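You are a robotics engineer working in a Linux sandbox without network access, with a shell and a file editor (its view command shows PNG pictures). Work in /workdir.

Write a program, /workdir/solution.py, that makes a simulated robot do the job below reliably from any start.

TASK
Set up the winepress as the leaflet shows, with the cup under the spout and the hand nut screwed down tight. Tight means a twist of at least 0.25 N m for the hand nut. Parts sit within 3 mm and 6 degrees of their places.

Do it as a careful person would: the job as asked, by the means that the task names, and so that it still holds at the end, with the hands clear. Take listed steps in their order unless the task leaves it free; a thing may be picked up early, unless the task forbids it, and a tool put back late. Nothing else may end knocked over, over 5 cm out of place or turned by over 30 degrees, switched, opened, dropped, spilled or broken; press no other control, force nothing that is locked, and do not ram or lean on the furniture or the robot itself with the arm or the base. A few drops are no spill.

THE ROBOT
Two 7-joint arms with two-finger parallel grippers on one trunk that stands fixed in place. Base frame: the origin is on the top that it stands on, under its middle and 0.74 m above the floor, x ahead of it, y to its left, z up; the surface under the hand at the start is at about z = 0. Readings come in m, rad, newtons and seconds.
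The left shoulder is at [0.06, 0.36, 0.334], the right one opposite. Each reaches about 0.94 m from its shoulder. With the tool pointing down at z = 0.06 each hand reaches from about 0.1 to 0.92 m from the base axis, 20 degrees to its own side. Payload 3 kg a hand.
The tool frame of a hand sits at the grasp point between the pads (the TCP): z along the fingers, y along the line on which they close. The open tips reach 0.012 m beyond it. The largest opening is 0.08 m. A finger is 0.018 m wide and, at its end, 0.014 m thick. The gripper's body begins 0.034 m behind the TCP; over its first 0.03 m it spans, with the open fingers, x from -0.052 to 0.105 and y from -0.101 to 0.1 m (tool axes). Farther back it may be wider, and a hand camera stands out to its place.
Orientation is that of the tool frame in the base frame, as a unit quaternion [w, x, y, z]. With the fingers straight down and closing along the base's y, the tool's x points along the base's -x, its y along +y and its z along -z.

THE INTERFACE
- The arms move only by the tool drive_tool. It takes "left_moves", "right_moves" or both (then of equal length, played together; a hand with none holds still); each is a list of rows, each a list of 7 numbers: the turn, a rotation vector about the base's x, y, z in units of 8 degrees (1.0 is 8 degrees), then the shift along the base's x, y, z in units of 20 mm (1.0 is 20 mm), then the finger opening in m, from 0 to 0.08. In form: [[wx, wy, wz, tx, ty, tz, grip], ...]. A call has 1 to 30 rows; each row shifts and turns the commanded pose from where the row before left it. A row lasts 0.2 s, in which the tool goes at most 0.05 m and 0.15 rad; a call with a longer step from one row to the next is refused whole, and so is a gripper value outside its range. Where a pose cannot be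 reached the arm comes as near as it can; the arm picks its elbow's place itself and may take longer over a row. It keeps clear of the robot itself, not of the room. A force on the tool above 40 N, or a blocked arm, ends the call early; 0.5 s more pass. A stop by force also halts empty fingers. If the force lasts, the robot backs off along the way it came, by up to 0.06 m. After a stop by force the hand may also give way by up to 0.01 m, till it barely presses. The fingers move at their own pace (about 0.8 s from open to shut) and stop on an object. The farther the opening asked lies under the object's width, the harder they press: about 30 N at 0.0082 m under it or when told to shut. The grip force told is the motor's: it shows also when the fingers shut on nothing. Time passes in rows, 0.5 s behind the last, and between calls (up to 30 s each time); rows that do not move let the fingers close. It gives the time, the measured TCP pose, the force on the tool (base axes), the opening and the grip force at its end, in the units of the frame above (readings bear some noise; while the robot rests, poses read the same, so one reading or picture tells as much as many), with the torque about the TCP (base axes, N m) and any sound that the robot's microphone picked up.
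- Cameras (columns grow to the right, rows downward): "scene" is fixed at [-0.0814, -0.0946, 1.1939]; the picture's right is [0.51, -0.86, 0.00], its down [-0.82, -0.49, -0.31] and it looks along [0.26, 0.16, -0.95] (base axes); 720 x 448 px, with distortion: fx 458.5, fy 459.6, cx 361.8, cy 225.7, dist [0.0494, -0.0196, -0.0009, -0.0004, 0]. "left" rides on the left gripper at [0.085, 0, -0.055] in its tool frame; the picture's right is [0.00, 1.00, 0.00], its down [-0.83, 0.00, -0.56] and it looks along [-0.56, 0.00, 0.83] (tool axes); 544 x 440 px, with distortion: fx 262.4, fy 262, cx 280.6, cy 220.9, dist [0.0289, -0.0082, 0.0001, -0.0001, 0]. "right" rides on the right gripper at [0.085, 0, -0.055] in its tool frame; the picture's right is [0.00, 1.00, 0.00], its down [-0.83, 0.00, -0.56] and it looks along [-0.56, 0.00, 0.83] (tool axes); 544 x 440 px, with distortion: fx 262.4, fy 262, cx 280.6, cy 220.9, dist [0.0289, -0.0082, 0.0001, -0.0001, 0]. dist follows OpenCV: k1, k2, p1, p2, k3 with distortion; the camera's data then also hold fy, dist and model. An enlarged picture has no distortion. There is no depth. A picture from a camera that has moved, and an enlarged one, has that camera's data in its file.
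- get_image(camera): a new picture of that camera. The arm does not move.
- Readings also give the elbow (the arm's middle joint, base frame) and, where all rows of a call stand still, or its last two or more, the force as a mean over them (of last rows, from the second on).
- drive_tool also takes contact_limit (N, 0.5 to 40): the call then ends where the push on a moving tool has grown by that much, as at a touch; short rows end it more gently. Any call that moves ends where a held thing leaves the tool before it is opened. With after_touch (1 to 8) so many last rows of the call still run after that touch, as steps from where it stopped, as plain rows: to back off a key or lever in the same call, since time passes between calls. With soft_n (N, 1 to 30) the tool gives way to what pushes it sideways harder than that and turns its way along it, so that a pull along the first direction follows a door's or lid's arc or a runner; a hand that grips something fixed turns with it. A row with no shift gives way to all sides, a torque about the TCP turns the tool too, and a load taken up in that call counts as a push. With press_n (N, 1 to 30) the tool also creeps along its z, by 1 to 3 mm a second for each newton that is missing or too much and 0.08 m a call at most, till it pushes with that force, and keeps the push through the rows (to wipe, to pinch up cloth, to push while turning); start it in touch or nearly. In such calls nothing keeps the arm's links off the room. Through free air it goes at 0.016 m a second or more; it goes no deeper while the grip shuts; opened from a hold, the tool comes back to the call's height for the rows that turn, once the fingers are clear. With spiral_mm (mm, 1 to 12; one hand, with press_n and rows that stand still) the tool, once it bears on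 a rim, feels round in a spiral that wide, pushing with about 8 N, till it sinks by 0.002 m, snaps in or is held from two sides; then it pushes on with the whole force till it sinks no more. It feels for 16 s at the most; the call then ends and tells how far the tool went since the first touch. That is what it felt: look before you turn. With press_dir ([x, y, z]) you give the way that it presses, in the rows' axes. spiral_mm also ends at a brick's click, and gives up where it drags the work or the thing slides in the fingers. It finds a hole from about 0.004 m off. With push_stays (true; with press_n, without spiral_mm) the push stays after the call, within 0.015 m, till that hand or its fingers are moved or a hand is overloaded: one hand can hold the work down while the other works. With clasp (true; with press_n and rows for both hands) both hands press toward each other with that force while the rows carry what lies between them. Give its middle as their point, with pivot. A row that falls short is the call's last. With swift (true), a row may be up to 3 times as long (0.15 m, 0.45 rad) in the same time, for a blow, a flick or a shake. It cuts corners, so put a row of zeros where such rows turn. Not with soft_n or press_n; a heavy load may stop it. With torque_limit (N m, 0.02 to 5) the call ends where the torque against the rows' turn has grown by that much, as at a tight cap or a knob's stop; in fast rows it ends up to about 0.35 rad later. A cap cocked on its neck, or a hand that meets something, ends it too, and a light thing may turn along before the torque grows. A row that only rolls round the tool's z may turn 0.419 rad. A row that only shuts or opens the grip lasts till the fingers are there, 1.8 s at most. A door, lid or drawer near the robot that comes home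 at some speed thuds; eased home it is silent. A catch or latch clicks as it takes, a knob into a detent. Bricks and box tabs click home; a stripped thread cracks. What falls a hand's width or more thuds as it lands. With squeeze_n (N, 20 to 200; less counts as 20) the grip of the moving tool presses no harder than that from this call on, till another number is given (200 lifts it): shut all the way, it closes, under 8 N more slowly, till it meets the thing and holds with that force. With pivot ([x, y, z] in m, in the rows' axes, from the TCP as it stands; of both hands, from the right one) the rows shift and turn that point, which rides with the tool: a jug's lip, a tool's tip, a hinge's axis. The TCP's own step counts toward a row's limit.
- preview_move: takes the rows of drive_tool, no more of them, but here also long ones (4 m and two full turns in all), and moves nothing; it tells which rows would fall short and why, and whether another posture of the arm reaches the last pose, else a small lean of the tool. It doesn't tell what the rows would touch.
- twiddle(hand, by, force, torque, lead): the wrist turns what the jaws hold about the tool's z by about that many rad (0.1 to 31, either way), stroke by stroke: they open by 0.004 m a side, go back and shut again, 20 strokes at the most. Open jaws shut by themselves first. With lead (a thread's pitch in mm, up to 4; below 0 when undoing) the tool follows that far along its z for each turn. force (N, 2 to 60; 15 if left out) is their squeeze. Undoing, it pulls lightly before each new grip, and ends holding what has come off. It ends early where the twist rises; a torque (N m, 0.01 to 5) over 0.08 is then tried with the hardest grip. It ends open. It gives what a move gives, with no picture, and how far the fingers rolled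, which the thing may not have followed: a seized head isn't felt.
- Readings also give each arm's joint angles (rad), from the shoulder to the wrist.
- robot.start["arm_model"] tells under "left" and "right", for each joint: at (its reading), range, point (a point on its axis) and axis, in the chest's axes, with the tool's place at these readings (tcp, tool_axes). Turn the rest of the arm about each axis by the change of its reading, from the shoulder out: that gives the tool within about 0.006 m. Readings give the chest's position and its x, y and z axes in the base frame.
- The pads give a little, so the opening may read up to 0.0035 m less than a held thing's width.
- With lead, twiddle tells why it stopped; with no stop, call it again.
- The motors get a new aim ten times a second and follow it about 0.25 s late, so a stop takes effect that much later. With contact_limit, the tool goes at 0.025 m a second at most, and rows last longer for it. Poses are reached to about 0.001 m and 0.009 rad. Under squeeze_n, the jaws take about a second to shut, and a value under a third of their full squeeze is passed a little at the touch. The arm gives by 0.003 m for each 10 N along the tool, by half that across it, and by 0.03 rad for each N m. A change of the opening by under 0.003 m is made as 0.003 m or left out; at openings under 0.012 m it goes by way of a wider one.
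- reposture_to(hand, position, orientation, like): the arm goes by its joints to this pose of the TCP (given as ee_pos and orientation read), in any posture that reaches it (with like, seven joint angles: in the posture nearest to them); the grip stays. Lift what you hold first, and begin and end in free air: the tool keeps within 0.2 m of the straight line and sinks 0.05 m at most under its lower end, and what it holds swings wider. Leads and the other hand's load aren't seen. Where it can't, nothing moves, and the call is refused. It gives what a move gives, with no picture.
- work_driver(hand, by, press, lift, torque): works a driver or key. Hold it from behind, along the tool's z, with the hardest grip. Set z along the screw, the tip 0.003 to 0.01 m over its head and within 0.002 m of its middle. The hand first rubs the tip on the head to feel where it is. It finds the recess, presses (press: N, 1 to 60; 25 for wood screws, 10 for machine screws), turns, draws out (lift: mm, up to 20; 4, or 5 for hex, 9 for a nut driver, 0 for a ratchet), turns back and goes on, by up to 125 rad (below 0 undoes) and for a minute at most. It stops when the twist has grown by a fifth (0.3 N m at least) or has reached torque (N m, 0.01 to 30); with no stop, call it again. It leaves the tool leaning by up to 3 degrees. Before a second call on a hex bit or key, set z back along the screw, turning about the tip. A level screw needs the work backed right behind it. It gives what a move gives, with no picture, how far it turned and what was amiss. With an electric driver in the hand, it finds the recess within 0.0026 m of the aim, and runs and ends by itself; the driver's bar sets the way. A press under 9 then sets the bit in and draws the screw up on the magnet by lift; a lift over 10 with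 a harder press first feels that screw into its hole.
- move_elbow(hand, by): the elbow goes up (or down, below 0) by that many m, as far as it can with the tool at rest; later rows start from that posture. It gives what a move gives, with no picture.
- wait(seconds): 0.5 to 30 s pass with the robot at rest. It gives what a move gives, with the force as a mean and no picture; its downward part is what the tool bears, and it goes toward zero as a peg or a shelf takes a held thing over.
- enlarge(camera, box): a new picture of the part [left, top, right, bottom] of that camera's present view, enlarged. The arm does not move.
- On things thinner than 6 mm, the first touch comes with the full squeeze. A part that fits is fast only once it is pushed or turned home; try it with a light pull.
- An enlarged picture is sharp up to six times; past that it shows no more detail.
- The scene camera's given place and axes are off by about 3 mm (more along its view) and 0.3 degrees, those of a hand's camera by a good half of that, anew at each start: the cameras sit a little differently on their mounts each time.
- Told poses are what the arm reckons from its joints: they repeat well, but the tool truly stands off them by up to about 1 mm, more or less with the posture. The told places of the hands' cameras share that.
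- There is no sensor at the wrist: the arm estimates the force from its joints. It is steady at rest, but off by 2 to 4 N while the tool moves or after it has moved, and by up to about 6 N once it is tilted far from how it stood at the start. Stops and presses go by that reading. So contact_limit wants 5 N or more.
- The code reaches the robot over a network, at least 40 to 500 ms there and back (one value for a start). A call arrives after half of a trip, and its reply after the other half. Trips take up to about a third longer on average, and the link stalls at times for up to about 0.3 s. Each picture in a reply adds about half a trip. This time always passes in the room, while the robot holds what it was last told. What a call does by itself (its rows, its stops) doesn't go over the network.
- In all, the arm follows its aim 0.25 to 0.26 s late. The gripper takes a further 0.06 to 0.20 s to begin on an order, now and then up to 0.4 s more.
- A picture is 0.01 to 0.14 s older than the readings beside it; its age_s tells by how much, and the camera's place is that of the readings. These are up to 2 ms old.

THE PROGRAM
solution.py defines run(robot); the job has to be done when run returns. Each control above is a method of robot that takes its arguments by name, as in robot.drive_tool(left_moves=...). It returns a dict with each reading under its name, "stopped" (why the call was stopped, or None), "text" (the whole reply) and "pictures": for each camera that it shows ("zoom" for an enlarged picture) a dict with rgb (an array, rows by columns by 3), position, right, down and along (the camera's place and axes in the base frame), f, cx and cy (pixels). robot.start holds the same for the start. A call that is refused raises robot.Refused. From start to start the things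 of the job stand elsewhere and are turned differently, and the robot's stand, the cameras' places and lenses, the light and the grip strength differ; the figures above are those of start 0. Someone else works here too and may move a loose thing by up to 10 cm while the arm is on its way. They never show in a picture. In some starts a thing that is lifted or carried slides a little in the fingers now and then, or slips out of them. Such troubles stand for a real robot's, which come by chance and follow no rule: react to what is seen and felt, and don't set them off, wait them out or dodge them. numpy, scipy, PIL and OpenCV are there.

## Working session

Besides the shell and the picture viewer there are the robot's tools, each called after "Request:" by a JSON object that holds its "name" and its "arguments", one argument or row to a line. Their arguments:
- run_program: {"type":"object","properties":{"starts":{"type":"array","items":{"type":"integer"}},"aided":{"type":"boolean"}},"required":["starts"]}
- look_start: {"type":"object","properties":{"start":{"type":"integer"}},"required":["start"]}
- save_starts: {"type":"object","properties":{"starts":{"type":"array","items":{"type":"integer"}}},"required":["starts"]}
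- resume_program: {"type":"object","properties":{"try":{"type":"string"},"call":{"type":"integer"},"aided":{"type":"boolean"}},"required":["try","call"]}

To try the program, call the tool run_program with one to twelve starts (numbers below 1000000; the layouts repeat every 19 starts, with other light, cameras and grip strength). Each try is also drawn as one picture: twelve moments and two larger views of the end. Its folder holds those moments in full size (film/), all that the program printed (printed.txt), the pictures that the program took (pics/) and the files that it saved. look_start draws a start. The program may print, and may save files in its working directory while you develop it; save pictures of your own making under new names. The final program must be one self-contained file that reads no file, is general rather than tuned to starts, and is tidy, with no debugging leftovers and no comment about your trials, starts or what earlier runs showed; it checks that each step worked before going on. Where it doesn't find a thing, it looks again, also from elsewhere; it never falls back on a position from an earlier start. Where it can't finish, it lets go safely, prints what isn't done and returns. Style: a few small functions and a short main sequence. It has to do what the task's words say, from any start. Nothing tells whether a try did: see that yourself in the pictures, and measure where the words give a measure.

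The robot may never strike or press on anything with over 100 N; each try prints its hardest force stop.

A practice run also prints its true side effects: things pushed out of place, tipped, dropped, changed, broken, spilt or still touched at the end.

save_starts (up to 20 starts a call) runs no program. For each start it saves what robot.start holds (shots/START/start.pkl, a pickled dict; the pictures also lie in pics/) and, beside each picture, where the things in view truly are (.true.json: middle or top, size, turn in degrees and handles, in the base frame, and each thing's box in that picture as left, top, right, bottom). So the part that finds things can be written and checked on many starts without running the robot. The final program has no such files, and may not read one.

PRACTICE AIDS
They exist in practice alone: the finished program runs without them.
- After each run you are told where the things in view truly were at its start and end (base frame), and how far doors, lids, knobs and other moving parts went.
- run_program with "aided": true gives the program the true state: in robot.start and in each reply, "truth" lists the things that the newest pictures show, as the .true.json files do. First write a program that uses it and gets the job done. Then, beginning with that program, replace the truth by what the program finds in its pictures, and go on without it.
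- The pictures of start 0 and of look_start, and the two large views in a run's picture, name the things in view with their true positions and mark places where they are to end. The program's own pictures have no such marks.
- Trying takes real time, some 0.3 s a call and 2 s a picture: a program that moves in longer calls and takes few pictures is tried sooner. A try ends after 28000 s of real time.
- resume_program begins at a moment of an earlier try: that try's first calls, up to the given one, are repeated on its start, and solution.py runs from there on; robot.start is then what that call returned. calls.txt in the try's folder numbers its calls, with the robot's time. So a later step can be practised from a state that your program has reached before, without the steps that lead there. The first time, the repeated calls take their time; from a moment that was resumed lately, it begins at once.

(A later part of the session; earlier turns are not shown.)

View /workdir/my/m.png

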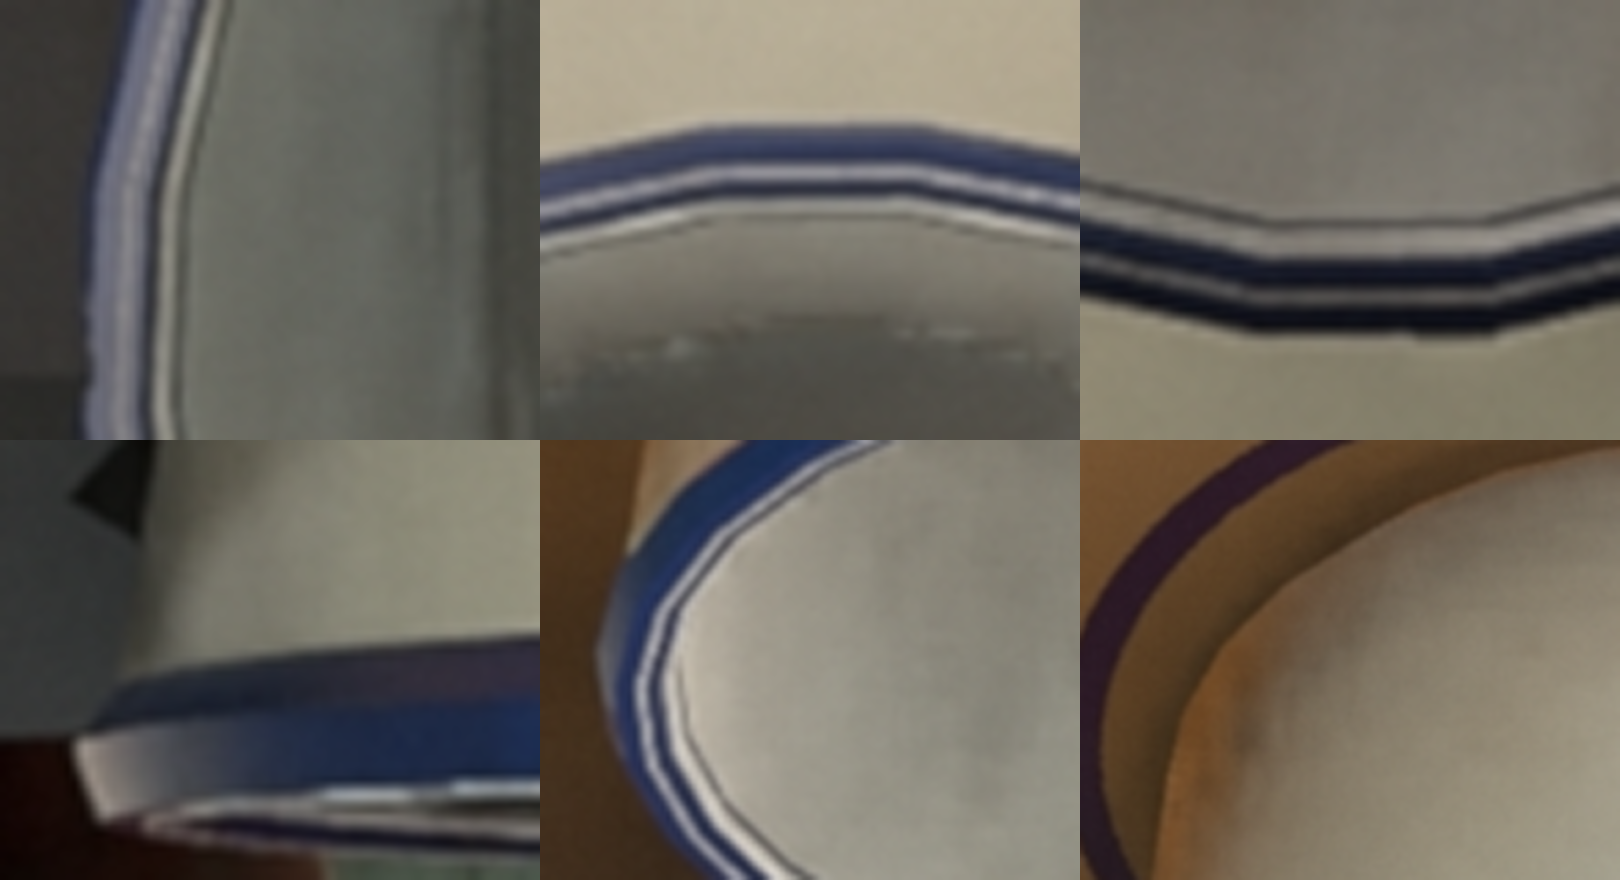

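```bash
cd /workdir; cat > dev/l.sh <<'EOF'
#!/bin/sh
# usage: l.sh 013_1 from to
r=${1%_*}; s=${1#*_}
grep -v -e reposture -e sightings /workdir/runs/${r}_start$s/log.txt | awk -v a=${2:-0} -v b=${3:-99999} '$1>=a && $1<=b' | sed -e 's/  */ /g' -e 's/\[ /[/g' -e 's/drive_tool //' -e 's/ q \[[^]]*\]//' -e 's/stopped in row .* hand): the force on the tool changed.*/touch/' -e 's/look_at_//' | cut -d' ' -f1,2,4- | sed 's/^ //' | cut -c1-${4:-170}
EOF
chmod +x dev/l.sh; dev/l.sh 013_1 85 300 | grep -v "fit load"
```

```text
85 load [-18.5 -0.2 23.8 179.9 44.4 180. ] truth-est [0.1 1.7 0. ] yaw 173.0 tilt 0
85 > place left cup under the spout
91 load [-20.2 -0. 23.5 -180. 41.9 -180. ] truth-est [0.2 0.4 1.6] yaw -4.0 tilt 0
92 . l 4x[1. 7.39 -69.34] g0 [394.7 -123. 48.4 179.4 -41.9 70.2] w55.8 F [0. -1.2 2.2] 
93 . l 2x[-0.15 24.89 -0.33] g0 [395. -98.2 47.7 -179.7 -42. 70.1] w55.8 F [0.5 -2. -0.3] 
94 load [-21.4 0.2 23.5 -179.8 39.4 -180. ] truth-est [0.3 1.2 2.1] yaw -3.0 tilt 3
95 fit press PRESS 0.87 [394.4 48.7 -0.4 0. -0. -89.9] moved [-0.6 -0.2 -0.4] 
96 . l 1x[0.04 2.03 0.69] g0 [394.1 -97.1 48.5 -179.8 -39.4 69.7] w55.8 F [0.8 -0.5 1.3] 
97 load [-21.7 0.2 23.7 -179.7 40.1 179.9] truth-est [0.4 1.5 2.6] yaw -4.0 tilt 5
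98 fit press PRESS 0.87 [394.2 48.8 -0.4 0. -0. -90. ] moved [-0.8 -0.1 -0.5] 
99 . l 1x[0.6 0.82 0.23] g0 [395. -95.9 48. -179.4 -39.8 69.4] w55.8 F [0.1 0. 1.9] 
100 load [-21.9 0.2 23.5 -179.7 40.3 179.9] truth-est [0.6 1.4 3.1] yaw -4.0 tilt 5
101 fit press PRESS 0.88 [394.2 48.8 -0.2 0. -0. -90. ] moved [-0.8 -0.1 -0.3] 
102 . l 1x[-0.24 -0.28 0.94] g0 [395.1 -95.8 49.2 -179.6 -40.5 69.5] w55.8 F [0.1 0.8 1.5] 
103 . l 1x[-0.34 -0.38 -7.76] g0 [395.1 -96.7 43.3 180. -40.2 70.4] w55.8 F [-0.5 0.8 4.8] 
104 . l 1x[0 0 0] g68 [395. -96.5 41. 180. -40.3 70. ] w67.8 F [0.5 -1.4 0.7] 
105 . l 4x[-15.54 -42.49 53.42] g68 [379.2 -138.8 95.3 180. -40.2 69.9] w67.8 F [0.5 1.1 -1.1] 
106 fit press PRESS 0.70 [394.3 48.9 -0.1 0. -0. -90. ] moved [-0.7 -0. -0.2] 
107 fit check_seat CUP 0.91 [394.4 -97.7 9.7 -0.5 -1.1 -110.7] moved [0.4 0.1 -2.2] truth-est [1.3 0.4 2.3] yaw -3.0 tilt 0
107 > do_step half boards
107 > pick right 1.64
108 . r 1x[0 0 0] g38 [280.3 -427.8 758.5 -176.2 3.7 -151.4] w37.7 F [-1.3 -0.5 -1. ] 
114 fit pick HALF_BOARD 0.85 [361.7 348.7 -0.3 0. 0. 113. ] moved [0.5 -0.2 -0.2] truth-est [0. 0.7 0.3] yaw 113.0 tilt 0
115 . r 2x[-4.57 12.45 -21.85] g38 [344.9 301.4 68.2 -179.8 -29.6 112.9] w37.7 F [-3.1 0.7 2.2] 
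116 . r 3x[-8.55 21.36 -38.82] g38 [336.2 323.2 29.5 -179.9 -30.1 113. ] w37.7 F [-1.6 -0.6 0.5] 
117 . r 1x[0 0 0] g0 [336.1 323.2 29.5 -179.9 -30.1 113. ] w13.4 F [-1.3 -0.2 1.1] 
118 . r 4x[0. 0. 60.] g0 [335.6 323.3 89.4 -179.9 -30.1 113. ] w13.4 F [-1.8 0.3 -0.2] 
119 load [-3.6 34. 32.8 179.4 -30.4 0. ] truth-est [-0.7 0.6 1.2] yaw 113.0 tilt 0
119 > place right half boards
124 load [-3.7 32.8 32.9 179.5 -30.4 -0.1] truth-est [-1. 0.5 1. ] yaw -90.0 tilt 1
125 . r 5x[-1.48 0.22 -90.95] g0 [447. 62.1 204.6 -179.3 -30.5 -90.2] w13.4 F [-1.4 -0.2 -0.7] 
126 . r 1x[-17.38 0.15 -1.95] g0 [429.9 62.4 202.5 -179.5 -30. -90.6] w13.4 F [-0.9 -1.2 -0.6] 
127 load [-3.4 33.3 32.5 179.5 -30.4 -0.2] truth-est [-1.3 0.9 0.7] yaw -90.0 tilt 1
128 fit press PRESS 0.82 [395.9 48.9 -0.3 -0. -0.1 -90.1] moved [1. 0.1 -0.3] 
129 . r 1x[1.17 0.06 -0.66] g0 [430.5 63. 202.2 -179.3 -30.5 -90.7] w13.4 F [-1. -1. -0.6] 
130 load [-3.2 32.8 32.5 179.3 -30.4 -0.1] truth-est [-1.5 0.6 0.8] yaw -90.0 tilt 1
131 fit press PRESS 0.81 [396. 49. -0.1 -0. -0. -90.1] moved [1.1 0.2 -0.1] 
132 . r 2x[-1.93 -0.32 -34.75] g0 [429.9 62. 169.5 -179.6 -30.4 -90. ] w13.4 F [-0.8 -1.3 4.2] 
133 . r 1x[0 0 0] g18 [430. 61.9 169.4 -179.5 -30.4 -90.1] w18.4 F [-0.6 0.1 -1.5] 
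134 . r 4x[-0.48 35.46 60.35] g18 [427.9 97.8 227.4 -179.6 -30.4 -90. ] w18.4 F [-0.5 -1.8 -1.8] 
135 fit press PRESS 0.70 [396. 49.4 -0.1 -0. -0. -90.1] moved [1. 0.6 -0.2] 
136 fit check_seat HALF_BOARD 0.92 [396.8 48.7 139. -0.9 0.1 -90. ] moved [1. -0.8 -1.4] truth-est [-0.5 0.4 1.5] yaw -90.0 tilt 0
136 > pick right 1.27
137 . r 1x[0 0 0] g38 [428.9 98. 227.5 -179. -30.2 -90.3] w38.4 F [-0.6 -1.4 -2.1] 
141 fit pick HALF_BOARD 0.87 [148.5 40.3 -0.3 0. 0. -96.6] moved [-0.3 0.1 -0.2] truth-est [-0.8 0.7 0.3] yaw -97.0 tilt 0
142 . r 2x[-0.4 -10.92 -21.83] g38 [185.9 72.8 69. 179.9 -29.7 -96.8] w38.4 F [0. 0. -1.1] 
143 . r 3x[-2.48 -22.46 -39.6 ] g38 [183.7 50.3 29.1 180. -30. -96.5] w38.4 F [-1.7 0.9 -0.1] STOP touch
144 . r 1x[-0.28 0.04 0.3 ] g38 [183.7 50.3 29.1 180. -30. -96.5] w38.4 F [-1.7 1. -0.2] 
145 . r 1x[0 0 0] g0 [183.3 50.1 29.1 180. -30. -96.5] w13.4 F [-2.2 0.6 -0.1] 
146 . r 4x[0. 0. 60.] g0 [182.8 50.1 89.3 180. -30. -96.5] w13.4 F [-0.3 -0.3 0.1] 
147 load [-2.9 32.8 32.8 179.7 -30.3 0.2] truth-est [-1. 1.1 0.7] yaw -97.0 tilt 0
147 > place right half boards
153 load [-2.1 33.8 36. 179.3 -29.7 0. ] truth-est [0.4 -0.1 1.3] yaw 90.0 tilt 1
154 . r 5x[-0.91 -1.83 -88.44] g0 [341.4 32.5 206.2 -179.3 -29.7 89.6] w13.3 F [-1.8 0.4 -0.1] 
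155 . r 1x[18.19 0.44 -1.45] g0 [359.2 32.6 204.4 -178.7 -29.7 89.2] w13.3 F [-0.3 -1.5 0.3] 
156 load [-1.3 34.1 35.6 179.2 -29.7 -0.2] truth-est [-0.2 -0.1 0.7] yaw 90.0 tilt 1
157 fit press PRESS 0.83 [395.1 49.6 -0.2 -0. -0.1 -90.1] moved [0.1 0.9 -0.1] 
158 . r 1x[0.26 1.05 -0.39] g0 [359.6 34.2 204.8 -178.9 -29.1 89.5] w13.3 F [-1.1 -1.4 0.4] 
159 load [-1.7 34.2 35.6 179. -29.5 -0.1] truth-est [0.3 -0.1 0.7] yaw 90.0 tilt 1
160 fit press PRESS 0.83 [395.2 49.7 -0.4 -0. -0.1 -90.1] moved [0.2 1. -0.4] 
161 . r 1x[-0.09 -0.02 -0.77] g0 [359.5 34.2 203.7 -179.2 -29.6 89.2] w13.3 F [-1.5 -0.5 -0.9] 
162 load [-1.7 34.2 35.8 179.1 -29.6 -0.2] truth-est [0.2 -0.3 0.9] yaw 90.0 tilt 1
163 fit press PRESS 0.83 [395.2 49.8 -0.5 0. -0.1 -90.1] moved [0.2 1.1 -0.5] 
164 . r 2x[2.05 -0.09 -34.1 ] g0 [361.7 34.3 171.5 -178.9 -29.6 89.2] w13.3 F [-3.5 0. 5.4] 
165 . r 1x[0 0 0] g18 [361.9 33.9 170.5 -179. -29.5 89.2] w18.4 F [-2.5 -1.3 1.2] 
166 . r 4x[0.81 -34.46 60.93] g18 [362.7 -0.4 230.4 -178.9 -29.6 89.2] w18.4 F [-0.8 -0.9 -0.6] 
167 fit press PRESS 0.67 [395. 49.6 -0.3 -0. -0.1 -90.1] moved [-0. 0.8 -0.3] 
168 fit check_seat HALF_BOARD 0.97 [395.3 49.5 139.1 -1. 0.2 89.5] moved [0.1 0.1 -1.2] truth-est [0.4 0.1 1.5] yaw 90.0 tilt 0
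168 > do_step lower blocks
168 > pick left 2.00
169 . l 1x[0 0 0] g44 [280.1 427.5 757.9 176.2 3.9 151. ] w43.9 F [0. 1.1 0.7] 
176 fit pick BLOCK 0.96 [213.7 -185.4 0. -0. 0. 118.7] moved [0.4 -0.3 0.1] truth-est [0.3 1.4 -0. ] yaw -61.0 tilt 0
177 . l 2x[0.23 1.03 -25.19] g44 [189.2 -141.5 69.5 -179.9 0.1 -61.1] w43.9 F [1.7 0.4 2.3] 
178 . l 3x[0.43 -0.08 -44.49] g44 [189.3 -141.4 25.4 -179.9 0.1 -61.2] w43.9 F [1.8 1.3 1.3] 
179 . l 1x[0 0 0] g0 [190.3 -141.5 25.6 179.8 0.1 -61.6] w19.6 F [1.2 0. 1.2] 
180 . l 4x[0. 0. 60.] g0 [190.2 -141.3 85.1 179.8 0.1 -61.6] w19.6 F [0.1 0.9 -1.6] 
181 load [49.5 0.4 25.8 179.9 0.6 179.1] truth-est [0.7 1.1 0.9] yaw -61.0 tilt 0
181 > place left lower blocks
184 load [46.5 0.7 28.6 179.9 4.2 179.4] truth-est [1. 1.5 0.6] yaw -1.0 tilt 3
185 . l 5x[1.13 -0.06 -91.43] g0 [346.2 20.4 202.6 -179.9 -4.4 -0.6] w19.6 F [0.8 0.1 1.8] 
186 load [46.9 0.7 27.9 179.9 4.2 179.6] truth-est [1. 0.7 -0.4] yaw 0.0 tilt 1
187 fit press PRESS 0.77 [394.9 49. 0.6 0. -0. -90. ] moved [-0.1 0.2 0.5] 
188 . l 2x[-0.23 -0.21 -26.17] g0 [346.5 20.3 181.4 -179.9 -4.4 -0.6] w19.6 F [2.6 1.5 2.4] STOP touch
189 . l 1x[-0.53 -0.11 -4.97] g0 [346.5 20.2 181.5 179.9 -4.2 -0.2] w19.6 F [-0.4 0.5 0.7] STOP touch
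189 ! place the block stopped 3 mm above its seat
189 > recover
190 . l 5x[0. 0. 80.] g0 [346. 20.5 261.1 179.8 -4.2 -0.2] w19.6 F [-0.1 0.9 -1.2] 
190 > set_down left
194 load [47.8 0.6 28.7 179.9 4.4 179.6] truth-est [0.6 0.8 0.7] yaw -60.0 tilt 1
195 . l 2x[-0.52 0.79 -39.41] g0 [366. -206.7 45.1 180. -4.3 -60.5] w19.6 F [1.6 -0.2 0.9] 
196 . l 2x[-0.12 0.39 -22.71] g0 [365.6 -206. 25. 179.9 -4.6 -60.1] w19.6 F [0.3 -0.7 1.6] STOP touch
197 . l 1x[0.28 -0.31 -2.61] g0 [365.7 -206.3 25. 179.9 -4.6 -60.5] w19.6 F [0.5 2.1 5.7] 
198 . l 1x[0 0 0] g32 [365.5 -206.3 24.9 179.9 -4.6 -60.5] w31.5 F [0.6 0.9 1.9] 
199 . l 4x[-2.63 4.93 69.78] g32 [363.3 -201. 91.6 179.9 -4.6 -60.5] w31.5 F [0.8 -0.3 0.9] 
199 > pick left 2.00
200 . l 1x[0 0 0] g44 [363.5 -201.2 92.4 179.9 -4.6 -60.5] w44.5 F [0.3 -0.1 0.8] 
203 fit pick BLOCK 0.91 [390.1 -250.5 -0.1 -0. -0. 119.9] moved [0.1 -0.5 -0.1] truth-est [-0.1 1.5 0.1] yaw -60.0 tilt 0
204 . l 2x[0.07 -0.14 -24.7 ] g44 [365. -206.8 70.2 -179.7 0. -60.1] w44.5 F [1.3 -0.2 1.8] 
205 . l 3x[0.17 -0.34 -45.3 ] g44 [365.3 -206.8 24.9 -179.7 0. -60.1] w44.5 F [0.6 0.6 1.5] 
206 . l 1x[0 0 0] g0 [365.8 -207.3 25. 179.8 -0.3 -60. ] w19.6 F [0.3 -0.2 2.3] 
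207 . l 3x[0. 0. 60.] g0 [365.3 -206.6 85.1 179.8 -0.3 -60.2] w19.6 F [1. 0.7 0.1] 
208 load [49.8 0.8 25.9 179.8 1. 179.5] truth-est [0.6 0.5 0.6] yaw -60.0 tilt 0
208 > place left lower blocks
214 ! load the block does not show in the hand
214 ! place the block does not show in the hand
214 > recover
215 . l 5x[0. 0. 80.] g0 [445. 17.9 374.7 -180. -1.1 179.4] w19.6 F [0. -0.7 -0.9] 
215 > set_down left
220 load [49.8 0.4 26.2 179.9 1. 179.6] truth-est [0.8 0.8 0.6] yaw -60.0 tilt 1
221 . l 3x[-0.29 -0.25 -40.36] g0 [266. -206.1 44.8 179.7 -1.1 -60.5] w19.6 F [0.9 0.8 2.6] 
222 . l 2x[-0.39 0.05 -22.06] g0 [266. -206. 25. -179.8 -1.2 -60.5] w19.6 F [0.5 -0.2 2.5] STOP touch
223 . l 1x[-0.39 -0.05 -2.26] g0 [265.6 -207.2 25.1 179.9 -0.8 -60. ] w19.6 F [1. -0.8 4.5] 
224 . l 1x[0 0 0] g32 [265.6 -207.1 25. 179.9 -0.8 -60.1] w31.5 F [0.3 -0.5 2. ] 
225 . l 4x[-0.45 0.9 69.99] g32 [265.2 -205.1 92.6 179.9 -0.8 -60.1] w31.5 F [0.9 -1.2 -0.1] 
225 > pick right 2.00
226 . r 1x[0 0 0] g44 [280.1 -428.1 758.4 -176.2 3.9 -151.1] w44.4 F [-2.7 0.5 -1.7] 
232 fit pick BLOCK 0.82 [629.4 -193.9 -0.4 -0. 0. 117.8] moved [0.3 0.3 -0.3] truth-est [-0.4 -0.1 0.4] yaw -62.0 tilt 0
233 . r 2x[0.58 0.6 -25.57] g44 [606.6 -149.8 69.5 -179.9 -0.1 -62.3] w44.4 F [-1.6 0.3 -0.3] 
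234 . r 3x[-0.5 0.1 -44.87] g44 [605.1 -149.8 24.5 -179.8 0.4 -62.3] w44.4 F [-2. 1.5 0.9] 
235 . r 1x[0 0 0] g0 [605.2 -149.8 24.6 -179.8 0.4 -62.3] w19.2 F [-1.6 1.4 1.1] 
236 . r 4x[0. 0. 60.] g0 [605.2 -149. 84.5 -179.8 0.4 -62.3] w19.2 F [-1.5 -0.6 -2.3] 
237 load [50.2 -1.3 25.6 -179.9 0.7 -179.8] truth-est [-0.8 -0.2 1.4] yaw -62.0 tilt 0
237 > place right lower blocks
241 load [50.7 -0.8 25.4 -180. 0.3 -179.8] truth-est [-0.6 -0.3 0.7] yaw 0.0 tilt 1
242 . r 5x[-0.43 0.51 -90.92] g0 [343.6 77.4 203.2 180. -0.6 0. ] w19.2 F [-1.7 2.1 -0.9] 
243 load [50. -0.8 27.2 -179.9 2.4 -179.8] truth-est [-1.3 -0.2 1.5] yaw 0.0 tilt 1
244 fit press PRESS 0.79 [395.5 50.1 -0.8 -0.1 -0. -90. ] moved [0.7 1.3 -0.8] 
245 . r 1x[1.04 1.94 -0.85] g0 [344.6 79.9 202.4 -179.5 -2.1 0.3] w19.2 F [-0.2 1. -1.3] 
246 load [49.7 -0.7 27.6 -179.8 2.4 -179.8] truth-est [-0.4 -0.1 1.3] yaw 0.0 tilt 1
247 fit press PRESS 0.76 [395.3 50. -0.6 -0.1 -0. -90. ] moved [0.5 1.2 -0.6] 
248 . r 1x[0.15 -0.64 0.49] g0 [344.8 79.1 202.8 179.9 -2.3 0.3] w19.2 F [-0.7 0.7 -1.8] 
249 load [50.1 -0.4 27.1 -179.8 2.5 -179.8] truth-est [-1. 0.2 1.3] yaw 0.0 tilt 1
250 fit press PRESS 0.73 [395.6 50. -0.5 0. -0. -90. ] moved [0.6 1.1 -0.6] 
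251 . r 2x[-0.46 0.32 -26.95] g0 [345.1 79.5 178.5 -180. -2.7 -0.2] w19.2 F [-2.4 -0.4 1.7] STOP touch
252 . r 1x[-0.76 -0.08 -2.65] g0 [345. 79.4 178.6 -179.4 -2.6 0.3] w19.2 F [-1.2 -1.3 5.1] 
253 . r 1x[0 0 0] g25 [345. 79.3 178.5 -179.5 -2.5 0.3] w25.2 F [-2.1 -0.6 0.9] 
254 . r 4x[-3.08 -0.57 69.93] g25 [340.7 79.1 246. -179.5 -2.5 0.3] w25.2 F [-1.1 -1. -1.5] 
255 fit press PRESS 0.75 [395.6 49.7 -0.7 -0. -0.1 -90.1] moved [0.6 1. -0.7] 
256 fit check_seat BLOCK 0.94 [395.8 79.6 152.8 0.8 -0.2 -179.9] moved [0.1 -0.2 -0.5] truth-est [-0.8 0.2 1.2] yaw 0.0 tilt 0
256 > pick right 1.88
257 . r 1x[0 0 0] g44 [340.7 79.1 245.6 -179.5 -2.5 0.3] w44.2 F [-1.2 -0.8 -1.4] 
261 fit pick BLOCK 0.91 [616.1 -58.8 -0.2 0. 0. -155.8] moved [0.1 0.6 -0.2] truth-est [-0.1 -0.2 0.2] yaw 24.0 tilt 0
262 . r 2x[0.12 2.09 -25.42] g44 [570.8 -79.1 69.4 179.9 0.1 24.3] w44.2 F [-0.3 0.5 -1.6] 
263 . r 3x[-0.27 -0.21 -44.62] g44 [569.8 -80.4 24.5 -179.8 -0.4 24.2] w44.2 F [-1.8 -1.1 0.3] 
264 . r 1x[0 0 0] g0 [569.8 -80.4 24.7 -179.8 -0.5 24.2] w19.2 F [-1.5 -1.1 0.3] 
265 . r 4x[0. 0. 60.] g0 [570.3 -79.7 84.8 -179.8 -0.4 24.2] w19.2 F [-0.8 0.3 -0.5] 
266 load [50.2 -0.5 26.4 -180. 1.6 179.7] truth-est [-0.2 0.4 1.3] yaw 25.0 tilt 0
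266 > place right lower blocks
272 load [49.2 -0.6 26.4 -180. 1.1 179.7] truth-est [-0.9 0.3 1. ] yaw -180.0 tilt 1
273 . r 5x[-1. 0.3 -90.63] g0 [444.9 19.2 203.7 -179.9 -1.1 179.5] w19.2 F [-1.4 0.1 -0.7] 
274 load [48.9 -0.6 26.4 -179.9 1.2 179.7] truth-est [-1.5 1. 0.8] yaw 180.0 tilt 1
275 fit press PRESS 0.80 [395.7 49.1 -0.6 -0. -0. -90.1] moved [0.7 0.3 -0.6] 
276 . r 1x[0.25 0.32 -0.86] g0 [444.7 20.1 202.5 -179.9 -1.1 179.5] w19.2 F [-0.9 -0.4 -0.8] 
277 load [49.1 -0.6 26.2 -179.8 1.2 179.7] truth-est [-1.1 1.2 0.7] yaw 180.0 tilt 1
278 fit press PRESS 0.81 [395.6 49. -0.6 -0. -0.1 -90.1] moved [0.6 0.2 -0.7] 
279 . r 1x[0.56 -0.47 0.06] g0 [445.1 19. 202.6 -179.9 -1.1 179.5] w19.2 F [-0.9 -0.6 -0.8] 
280 load [49.3 -0.5 26.4 -179.7 1.2 179.7] truth-est [-0.3 1.2 0.8] yaw 180.0 tilt 1
281 fit press PRESS 0.79 [395.5 49. -0.6 -0. -0.1 -90.1] moved [0.5 0.2 -0.6] 
282 . r 2x[0.21 0.48 -26.32] g0 [445.9 19.5 178.2 -179.4 -1.4 179.5] w19.2 F [-1.9 0.4 5.8] 
283 . r 1x[0 0 0] g25 [445.8 19.3 178.2 -179.3 -1.5 179.5] w25.2 F [-0.9 0.9 1. ] 
284 . r 4x[1.82 0.83 69.97] g25 [447.9 20.4 246.5 -179.3 -1.4 179.5] w25.2 F [-0.4 -1.1 -1.2] 
285 fit press PRESS 0.77 [395.6 49.1 -0.5 0. -0. -90.1] moved [0.6 0.2 -0.5] 
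286 fit check_seat BLOCK 0.97 [396.2 19.5 152.7 1.1 -0.5 -0.2] moved [0.5 0.1 -0.9] truth-est [-1.1 0.7 1.3] yaw 180.0 tilt 0
286 > do_step upper blocks
286 > pick left 1.97
287 . l 1x[0 0 0] g44 [280.6 428.4 759. 176.3 3.7 151.3] w44.5 F [0.7 1.3 0.7] 
293 fit pick BLOCK 0.96 [290.3 -251. 0. -0. 0. 120.3] moved [0.3 0.5 0. ] truth-est [-0.3 1. -0. ] yaw -60.0 tilt 0
294 . l 2x[4.23 -8.76 -24.43] g44 [266. -209. 64.5 179.8 -20.2 -60.2] w44.5 F [1.2 -0.1 1.8] 
295 . l 3x[7.29 -12.85 -41.12] g44 [272.7 -221.7 23.7 179.9 -20.1 -59.7] w44.5 F [1.3 -0.2 2.6] 
296 . l 1x[0 0 0] g0 [273.1 -221.7 23.9 -179.7 -20.3 -59.3] w19.6 F [0.8 0.9 -0.3] 
297 . l 4x[0. 0. 60.] g0 [272.8 -221.7 83.8 -179.6 -20.2 -59.3] w19.6 F [1. -0.4 0.1] 
298 load [23.7 0.6 33.7 -179.9 20.8 180. ] truth-est [0.2 1.2 -0.4] yaw -59.0 tilt 0
298 > place left upper blocks
```

```bash
cd /workdir; ls; ls src dev; wc -l src/*; cat mk.sh; cat src/a_geom.py src/b_vis.py
```

```text
dev
mk.sh
my
pics
runs
shots
solution.py
src
start0
dev:
base.py
e1.py
e2.py
e3.py
e4.py
e5.py
e6.py
e7.py
e8.py
hook.py
kin.py
l.sh
layouts.pkl
lib.py
meas.py
mont.py
t1.py
t10.py
t11.py
t12.py
t13.py
t14.py
t15.py
t16.py
t17.py
t18.py
t19.py
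t2.py
t3.py
t4.py
t5.py
t6.py
t7.py
t8.py
t9.py
t_ledge.py
t_wall.py
v.py
x1.py

src:
a_geom.py
b_vis.py
c_find.py
d_parts.py
e_arm.py
f_hand.py
g_bench.py
h_look.py
i_work.py
  194 src/a_geom.py
  175 src/b_vis.py
   83 src/c_find.py
   90 src/d_parts.py
  162 src/e_arm.py
   75 src/f_hand.py
  120 src/g_bench.py
  105 src/h_look.py
  227 src/i_work.py
 1231 total
#!/bin/sh
cd /workdir; cat src/[a-z]_*.py > solution.py
[ "$1" = final ] || cat dev/hook.py >> solution.py
python -m pyflakes solution.py 2>/dev/null | head; python -c "import ast;ast.parse(open('/workdir/solution.py').read())"; wc -l solution.py
"""Sets up the winepress: cup, half boards, two layers of blocks, plate, washer and hand nut.

Lengths are in metres, angles in radians, and poses are 4 x 4 matrices in the base frame.
"""
from contextlib import suppress
from dataclasses import dataclass
from functools import cached_property
from itertools import chain, product

import cv2
import numpy as np
from scipy import ndimage
from scipy.optimize import least_squares
from scipy.sparse.csgraph import shortest_path
from scipy.spatial import ConvexHull, cKDTree
from scipy.spatial.transform import Rotation

MM = 0.001
DEG = np.pi / 180
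UP = np.array([0.0, 0.0, 1.0])
HANDS = ("left", "right")


# ---------------------------------------------------------------- poses and shapes

def frame(position=(0, 0, 0), turn=(0, 0, 0)):
    pose = np.eye(4)
    pose[:3, :3], pose[:3, 3] = Rotation.from_rotvec(turn).as_matrix(), position
    return pose


def flat(x=0.0, y=0.0, z=0.0, yaw=0.0):
    return frame((x, y, z), (0, 0, yaw))


def tool(x, y, z, yaw=0.0, lean=0.0):
    """A hand that points down; its wrist leans toward the yaw's heading, away from its camera."""
    return flat(x, y, z, yaw) @ frame(turn=(0, np.pi + lean, 0))


def shifted(pose, by):
    return frame(by) @ pose


def apply(pose, points):
    return points @ pose[:3, :3].T + pose[:3, 3]


def inverse(pose):
    return np.linalg.inv(pose)


def yaw_of(pose):
    return np.arctan2(pose[1, 0], pose[0, 0])


def turn_between(a, b):
    return Rotation.from_matrix(b[:3, :3] @ a[:3, :3].T).as_rotvec()


def gap(a, b):
    return np.linalg.norm(a[:3, 3] - b[:3, 3])


def tilt_of(pose):
    return np.arccos(np.clip(pose[2, 2], -1, 1))


def unit(vectors):
    return vectors / (np.linalg.norm(vectors, axis=-1, keepdims=True) + 1e-12)


def box(x0, x1, y0, y1, z0, z1):
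    """Corners of a box; like the other building blocks it takes millimetres."""
    return np.array(list(product((x0, x1), (y0, y1), (z0, z1)))) * MM


def circle(radius, z, x=0.0, y=0.0, start=0.0, end=2 * np.pi, count=49):
    angle = np.linspace(start, end, count)
    return np.c_[x + radius * np.cos(angle), y + radius * np.sin(angle), np.full(count, z)] * MM


def disc(radius, z0, z1, **where):
    return np.r_[circle(radius, z0, **where), circle(radius, z1, **where)]


def around(solid, count):
    return [apply(flat(yaw=2 * np.pi * i / count), solid) for i in range(count)]


def mirrored(solid):
    return [solid, solid * (-1, 1, 1)]


def spaced(a, b, step):
    count = max(1, round(np.linalg.norm(b - a) / step))
    return a + (np.arange(count)[:, None] + 0.5) / count * (b - a)


class Shape:
    """A union of convex solids, with points along its edges and along the lines drawn on it."""

    def __init__(self, solids, lines=(), step=1.5 * MM):
        hulls = [ConvexHull(solid) for solid in solids]
        self.planes = [np.unique(hull.equations.round(7), axis=0) for hull in hulls]
        self.solids, self.corners = solids, np.concatenate(solids)
        self.middle = (self.corners.min(0) + self.corners.max(0)) / 2
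        self.radius = np.linalg.norm(self.corners - self.middle, axis=1).max()
        rows = []
        for hull in hulls:
            for i, k in np.argwhere(hull.neighbors > np.arange(len(hull.neighbors))[:, None]):
                faces = hull.equations[[i, hull.neighbors[i, k]], :3]
                if faces[0] @ faces[1] < 0.9999:
                    a, b = hull.points[np.delete(hull.simplices[i], k)]
                    rows += [(point, unit(b - a), *faces) for point in spaced(a, b, step)]
        rows = np.array(rows)
        point, one, other = rows[:, 0], rows[:, 2], rows[:, 3]
        sides = (one - other, other - one, one + other)
        filled = sum(self.distance(point + 0.3 * MM * unit(side)) < -0.1 * MM for side in sides)
        self.sharp = (one * other).sum(1) < 0.85
        keep = np.where(self.sharp, filled % 2 == 0, filled == 0)
        drawn = [(point, unit(b - a), (0, 0, 0), (0, 0, 0))
                 for line in lines for a, b in zip(line, line[1:]) for point in spaced(a, b, step)]
        self.edges = np.concatenate([rows[keep], np.reshape(drawn, (-1, 4, 3))])
        self.sharp = np.r_[self.sharp[keep], np.ones(len(drawn), bool)]

    @cached_property
    def skin(self):
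        """About sixty points spread over the edges."""
        return self.edges[::len(self.edges) // 60 + 1, 0]

    def distance(self, points):
        """A lower bound of each point's distance from the shape, negative inside."""
        return np.min([(points @ planes[:, :3].T + planes[:, 3]).max(-1) for planes in self.planes], axis=0)

    def hides(self, eye, points, margin=-0.1 * MM):
        """Which points cannot be seen from the eye because the shape is in the way."""
        hidden = np.zeros(len(points), bool)
        for planes in self.planes:
            height = points @ planes[:, :3].T + planes[:, 3] - margin
            slope = (eye - points) @ planes[:, :3].T
            crossing = -height / np.where(np.abs(slope) < 1e-12, 1e-12, slope)
            enters = np.where(slope < 0, crossing, 0).max(1)
            hidden |= np.maximum(enters, 0) < np.minimum(np.where(slope < 0, 1, crossing).min(1), 1)
        return hidden

    def outline(self, eye):
        """Points and directions of the edges that show from the eye."""
        point, along, one, other = self.edges.transpose(1, 0, 2)
        front, back = (((eye - point) * face).sum(1) >= 0 for face in (one, other))
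        shows = np.flatnonzero(np.where(self.sharp, front | back, front != back))
        shows = shows[~self.hides(eye, point[shows])]
        return point[shows], along[shows]


def line(*points):
    return np.array(points) * MM


PRESS = Shape(
    [box(-114.6, 193.3, -104.3, 104.3, 0, 12), disc(99.6, 61.6, 81.2), box(95, 131, -10.8, 10.8, 60, 72),
     disc(77.8, 84.5, 96), disc(66.7, 96, 140), *around(box(68.8, 76.6, -9.9, 9.9, 96, 164.8), 20),
     np.r_[disc(8, 139, 245), circle(6, 247)]],
    [circle(32.2, 12, x=146.4), circle(34, 12, x=146.4), circle(95, 81.2), circle(77.8, 138.6), circle(77.8, 151.2)],
    step=3 * MM)
HALF_BOARD = Shape(
    [disc(66.3, 0, 14, start=0.0377, end=np.pi - 0.0377, count=33),
     np.r_[box(-19, 19, 26.5, 40.5, 14, 25), box(-16, 16, 26.5, 40.5, 25, 30)],
     *mirrored(np.r_[box(41.4, 50, 7.5, 29.5, 14, 14), box(44, 50, 7.5, 29.5, 14, 20)])],
    [circle(9.5, 14, start=0.27, end=np.pi - 0.27, count=13)])
BLOCK = Shape(
    [box(-50, 50, -10, 10, 3, 23),
     *[np.r_[box(*wide, -10, 10, low, low), box(*narrow, -10, 10, high, high)]
       for wide, narrow in (((-19.3, 19.3), (-17.7, 17.7)), ((40.7, 50), (42.5, 50)), ((-40.7, -50), (-42.5, -50)))
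       for low, high in ((3, 0), (23, 26))]])
PLATE = Shape([disc(43, 0, 6.5), disc(18, 6.5, 21)], [circle(8.8, 21)])
WASHER = Shape([disc(18, 0, 7)], [circle(10, 7)])
PEG_REST = Shape([box(-30, 30, -30, 30, 0, 2), disc(7, 2, 13)])
NUT = Shape([disc(24, 0, 24), *around(np.r_[disc(5.8, 2, 22, x=22.6, count=17), disc(4.2, 0, 24, x=22.6, count=17)], 6)],
            [circle(8.5, 24)])
CUP = Shape([np.r_[circle(28, 0), disc(29, 2, 40)]], [circle(29, 38.2)])
LEAFLET = Shape(
    [np.r_[box(-210, 210, -96, -94, 3, 3), box(-210, 210, 52.4, 54.4, 265, 266)]],
    [line((50, -90.6, 14), (152, -90.6, 14), (152, -57.6, 72.5), (50, -57.6, 72.5), (50, -90.6, 14))], step=6 * MM)
FINGER = Shape([box(-9, 9, 0, 15, -6, 12), np.r_[box(-9, 9, 7, 15, -6, -6), box(-11, 11, 12, 27, -40, -25)]], step=5 * MM)
PRESS_BULK = Shape([box(-115, 194, -105, 105, 0, 13), disc(101, 12, 82, count=25), box(95, 131, -11, 11, 60, 72),
                    disc(79, 82, 140, count=25), *around(box(68, 77, -21, 21, 140, 165), 12),
                    disc(8, 140, 247, count=13)], step=1)
LEAFLET_BULK = Shape([np.r_[box(-210, 210, -96, 96, 0, 3), box(-210, 210, 52, 56, 265, 266)]], step=1)
WALL = Shape([box(0, 300, -1500, 1500, -100, 1500)], step=1)
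ARM_BASE = Shape([np.r_[disc(80, 0, 60, count=13), circle(60, 140, count=13), box(-110, 65, -108, 108, 0, 30)],
                  disc(60, 140, 390, count=13), box(-50, 50, -125, 125, 275, 385)], step=1)
POLE = Shape([disc(48, 0, 70, count=13), box(-125, 68, -25, 25, 65, 120),
              np.r_[circle(19, 100, x=-5, count=9), circle(19, 1100, x=-205, count=9)]], step=1)


# ---------------------------------------------------------------- pictures

TABLE_TINT = np.array([5.0, 0.06, 0.17])
TABLE_COLOUR = (-0.1, -0.01, 0.01), (0.6, 0.05, 0.05)
WALL_COLOUR = (-0.6, -0.23, 0.07), (0.8, 0.07, 0.15)
POMACE_COLOUR = (-1.2, 0.5, -0.6), (0.6, 0.3, 0.25)


@dataclass(eq=False)
class Thing:
    shape: Shape
    pose: np.ndarray
    score: float = 1.0

    @property
    def middle(self):
        return apply(self.pose, self.shape.middle)

    def distance(self, points):
        return self.shape.distance(apply(inverse(self.pose), points))

    def hides(self, eye, points, margin=0.5 * MM):
        back = inverse(self.pose)
        return self.shape.hides(apply(back, eye), apply(back, points), margin)


def camera_pose(data):
    pose = np.eye(4)
    pose[:3] = np.transpose([data[key] for key in ("right", "down", "along", "position")])
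    return pose


class Picture:
    """An undistorted picture, the camera's pose, and the things known to block its view."""

    def __init__(self, data, pose, blockers=()):
        self.data, self.pose, self.eye, self.blockers = data, pose, pose[:3, 3], list(blockers)
        self.focus, self.centre = data["f"], np.array([data["cx"], data["cy"]])
        self.rgb = np.asarray(data["rgb"], np.float32)
        self.size = np.array(self.rgb.shape[1::-1])

    def relative_to(self, origin):
        """The same picture, with all places told in that frame."""
        back = inverse(origin)
        return Picture(self.data, back @ self.pose, [Thing(each.shape, back @ each.pose) for each in self.blockers])

    def project(self, points):
        local = (points - self.eye) @ self.pose[:3, :3]
        return self.centre + self.focus * local[..., :2] / np.maximum(local[..., 2:], 1e-4)

    def covers(self, pixels, border=3):
        return ((pixels >= border) & (pixels < self.size - 1 - border)).all(-1)

    def pixels_per_metre(self, point):
        return self.focus / ((point - self.eye) @ self.pose[:3, 2])

    def shows(self, points, others=()):
        seen = self.covers(self.project(points))
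        for thing in [*self.blockers, *others]:
            seen[seen] = ~thing.hides(self.eye, points[seen])
        return seen

    def has_good_view(self, thing, others=(), share=0.95):
        line_of_sight = self.eye - thing.middle
        return (np.linalg.norm(line_of_sight) < 0.8 and unit(line_of_sight)[2] > 0.45
                and self.shows(apply(thing.pose, thing.shape.corners), others).mean() >= share)

    def edges_of(self, thing, others=()):
        """The thing's edge points in view (in its own frame), and their normals in the picture."""
        local, along = thing.shape.outline(apply(inverse(thing.pose), self.eye))
        points = apply(thing.pose, local)
        run = self.project(apply(thing.pose, local + 0.1 * MM * along)) - self.project(points)
        seen = self.shows(points, others)
        return local[seen], unit(run[seen])[:, ::-1] * (1, -1)

    def slopes(self, blur):
        smooth = cv2.GaussianBlur(np.sqrt(self.rgb + 10), (0, 0), blur)
        return [cv2.Sobel(smooth, cv2.CV_32F, *way) * (blur / 8) for way in ((1, 0), (0, 1))]

    def mask(self, things):
        mask = np.zeros(self.rgb.shape[:2], np.uint8)
        for thing in things:
            for solid in thing.shape.solids:
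                points = apply(thing.pose, solid)
                points = points[(points - self.eye) @ self.pose[:3, 2] > 0.01]
                if len(points) > 2:
                    cv2.fillConvexPoly(mask, cv2.convexHull(self.project(points).round().astype(np.int32)), 1)
        return mask

    @cached_property
    def tints(self):
        """Brightness, red over green and green over blue, each against the table's own."""
        red, green, blue = np.log(cv2.GaussianBlur(self.rgb, (0, 0), 0.7) + 3).transpose(2, 0, 1)
        tints = np.dstack([green, red - green, green - blue])
        beige = (np.abs(tints - TABLE_TINT) < (0.7, 0.09, 0.1)).all(-1)
        return tints - (np.median(tints[beige], axis=0) if beige.mean() > 0.03 else TABLE_TINT)

    def likeness(self, colour):
        usual, spread = colour
        return np.exp(-0.5 * (np.square((self.tints - usual) / spread).sum(-1) / 2) ** 2).astype(np.float32)


def sample(image, pixels):
    pixels = pixels.astype(np.float32)
    return cv2.remap(image, pixels[..., 0], pixels[..., 1], cv2.INTER_LINEAR, borderMode=cv2.BORDER_REPLICATE)


def edge_strength(slopes, pixels, normals):
    """How clearly an edge runs through the pixels, square to the normals; from 0 to 1."""
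    sx, sy = (sample(slope, pixels) for slope in slopes)
    nx, ny = normals[:, None, :1], normals[:, None, 1:]
    across, aslant = (np.linalg.norm(part, axis=-1) for part in (sx * nx + sy * ny, sx * ny - sy * nx))
    strength = np.maximum(across - aslant, 0)
    return strength / (strength + 0.25)


def search(picture, thing, reach, yaws=(0,), others=(), grain=1.5 * MM):
    """The level shift and turn of the thing at which its edges meet the picture's best."""
    slopes = picture.slopes(max(1.0, 0.6 * grain * picture.pixels_per_metre(thing.middle)))
    steps = np.arange(-round(reach / grain), round(reach / grain) + 1) * grain
    shifts = np.array([(x, y, 0) for x, y in product(steps, steps) if np.hypot(x, y) <= reach + grain / 2])
    best = Thing(thing.shape, thing.pose, 0.0)
    for yaw in yaws:
        pose = frame(thing.middle) @ flat(yaw=yaw) @ frame(-thing.middle) @ thing.pose
        local, normals = picture.edges_of(Thing(thing.shape, pose), others)
        if len(local) < 20:
            continue
        thin = slice(None, None, len(local) // 250 + 1)
        pixels = picture.project(apply(pose, local[thin])[:, None] + shifts)
        scores = (edge_strength(slopes, pixels, normals[thin]) * picture.covers(pixels)).mean(0)
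        if scores.max() > best.score:
            best = Thing(thing.shape, shifted(pose, shifts[scores.argmax()]), scores.max())
    return best


def nearest_edges(slopes, pixels, normals, spread):
    """For each point, the distance along its normal to a near and clear edge, and how clear that is."""
    steps = np.arange(-np.ceil(2.5 * spread), np.ceil(2.5 * spread) + 1)
    profile = edge_strength(slopes, pixels[:, None] + steps[:, None] * normals[:, None], normals)
    before, peak, after = profile[:, :-2], profile[:, 1:-1], profile[:, 2:]
    merit = peak * ((peak >= before) & (peak > after)) * np.exp(-0.5 * (steps[1:-1] / spread) ** 2)
    at = np.arange(len(pixels)), merit.argmax(1)
    fraction = 0.5 * (before - after)[at] / np.minimum((before + after - 2 * peak)[at], -1e-6)
    return steps[1:-1][at[1]] + np.clip(fraction, -0.5, 0.5), peak[at] * (merit[at] > 0)


def fit(picture, thing, slack, others=(), reach=2 * MM):
    """Refines a pose on the picture's edges.

    slack tells how far it may well be off: along the base's x, y, z, then about them.
    The score is the share of the thing's edges that the picture bears out.
    """
    slopes, scale = picture.slopes(1.0), picture.pixels_per_metre(thing.middle)
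    change, stiffness, pose = np.zeros(6), np.diag(1 / np.square(slack)), thing.pose
    for i, spread in enumerate(np.geomspace(max(2.0, reach * scale), 1.5, 8).tolist() + [1.5] * 2):
        if i % 4 == 0:
            local, normals = picture.edges_of(Thing(thing.shape, pose), others)
            if len(local) < 20:
                return Thing(thing.shape, pose, 0.0)
        points = apply(pose, local)
        pixels = picture.project(points)
        miss, clear = nearest_edges(slopes, pixels, normals, spread)
        pull = np.stack([((picture.project(points + 1e-5 * axis) - pixels) * normals).sum(1) / 1e-5
                         for axis in np.eye(3)], axis=1)
        effect = np.c_[pull, np.cross(points - apply(pose, thing.shape.middle), pull)]
        step = np.zeros(6)
        for _ in range(4):
            weight = (clear / spread / (1 + ((miss - effect @ step) / (0.6 * spread)) ** 2)) ** 2 * 200 / len(miss)
            step = np.linalg.solve(effect.T * weight @ effect + stiffness,
                                   effect.T @ (weight * miss) - stiffness @ change)
        change += step
        pose = frame(thing.middle + change[:3], change[3:]) @ frame(-thing.middle) @ thing.pose
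    return Thing(thing.shape, pose, np.mean((np.abs(miss) < max(1.5, 0.35 * MM * scale)) & (clear > 0.25)))
```

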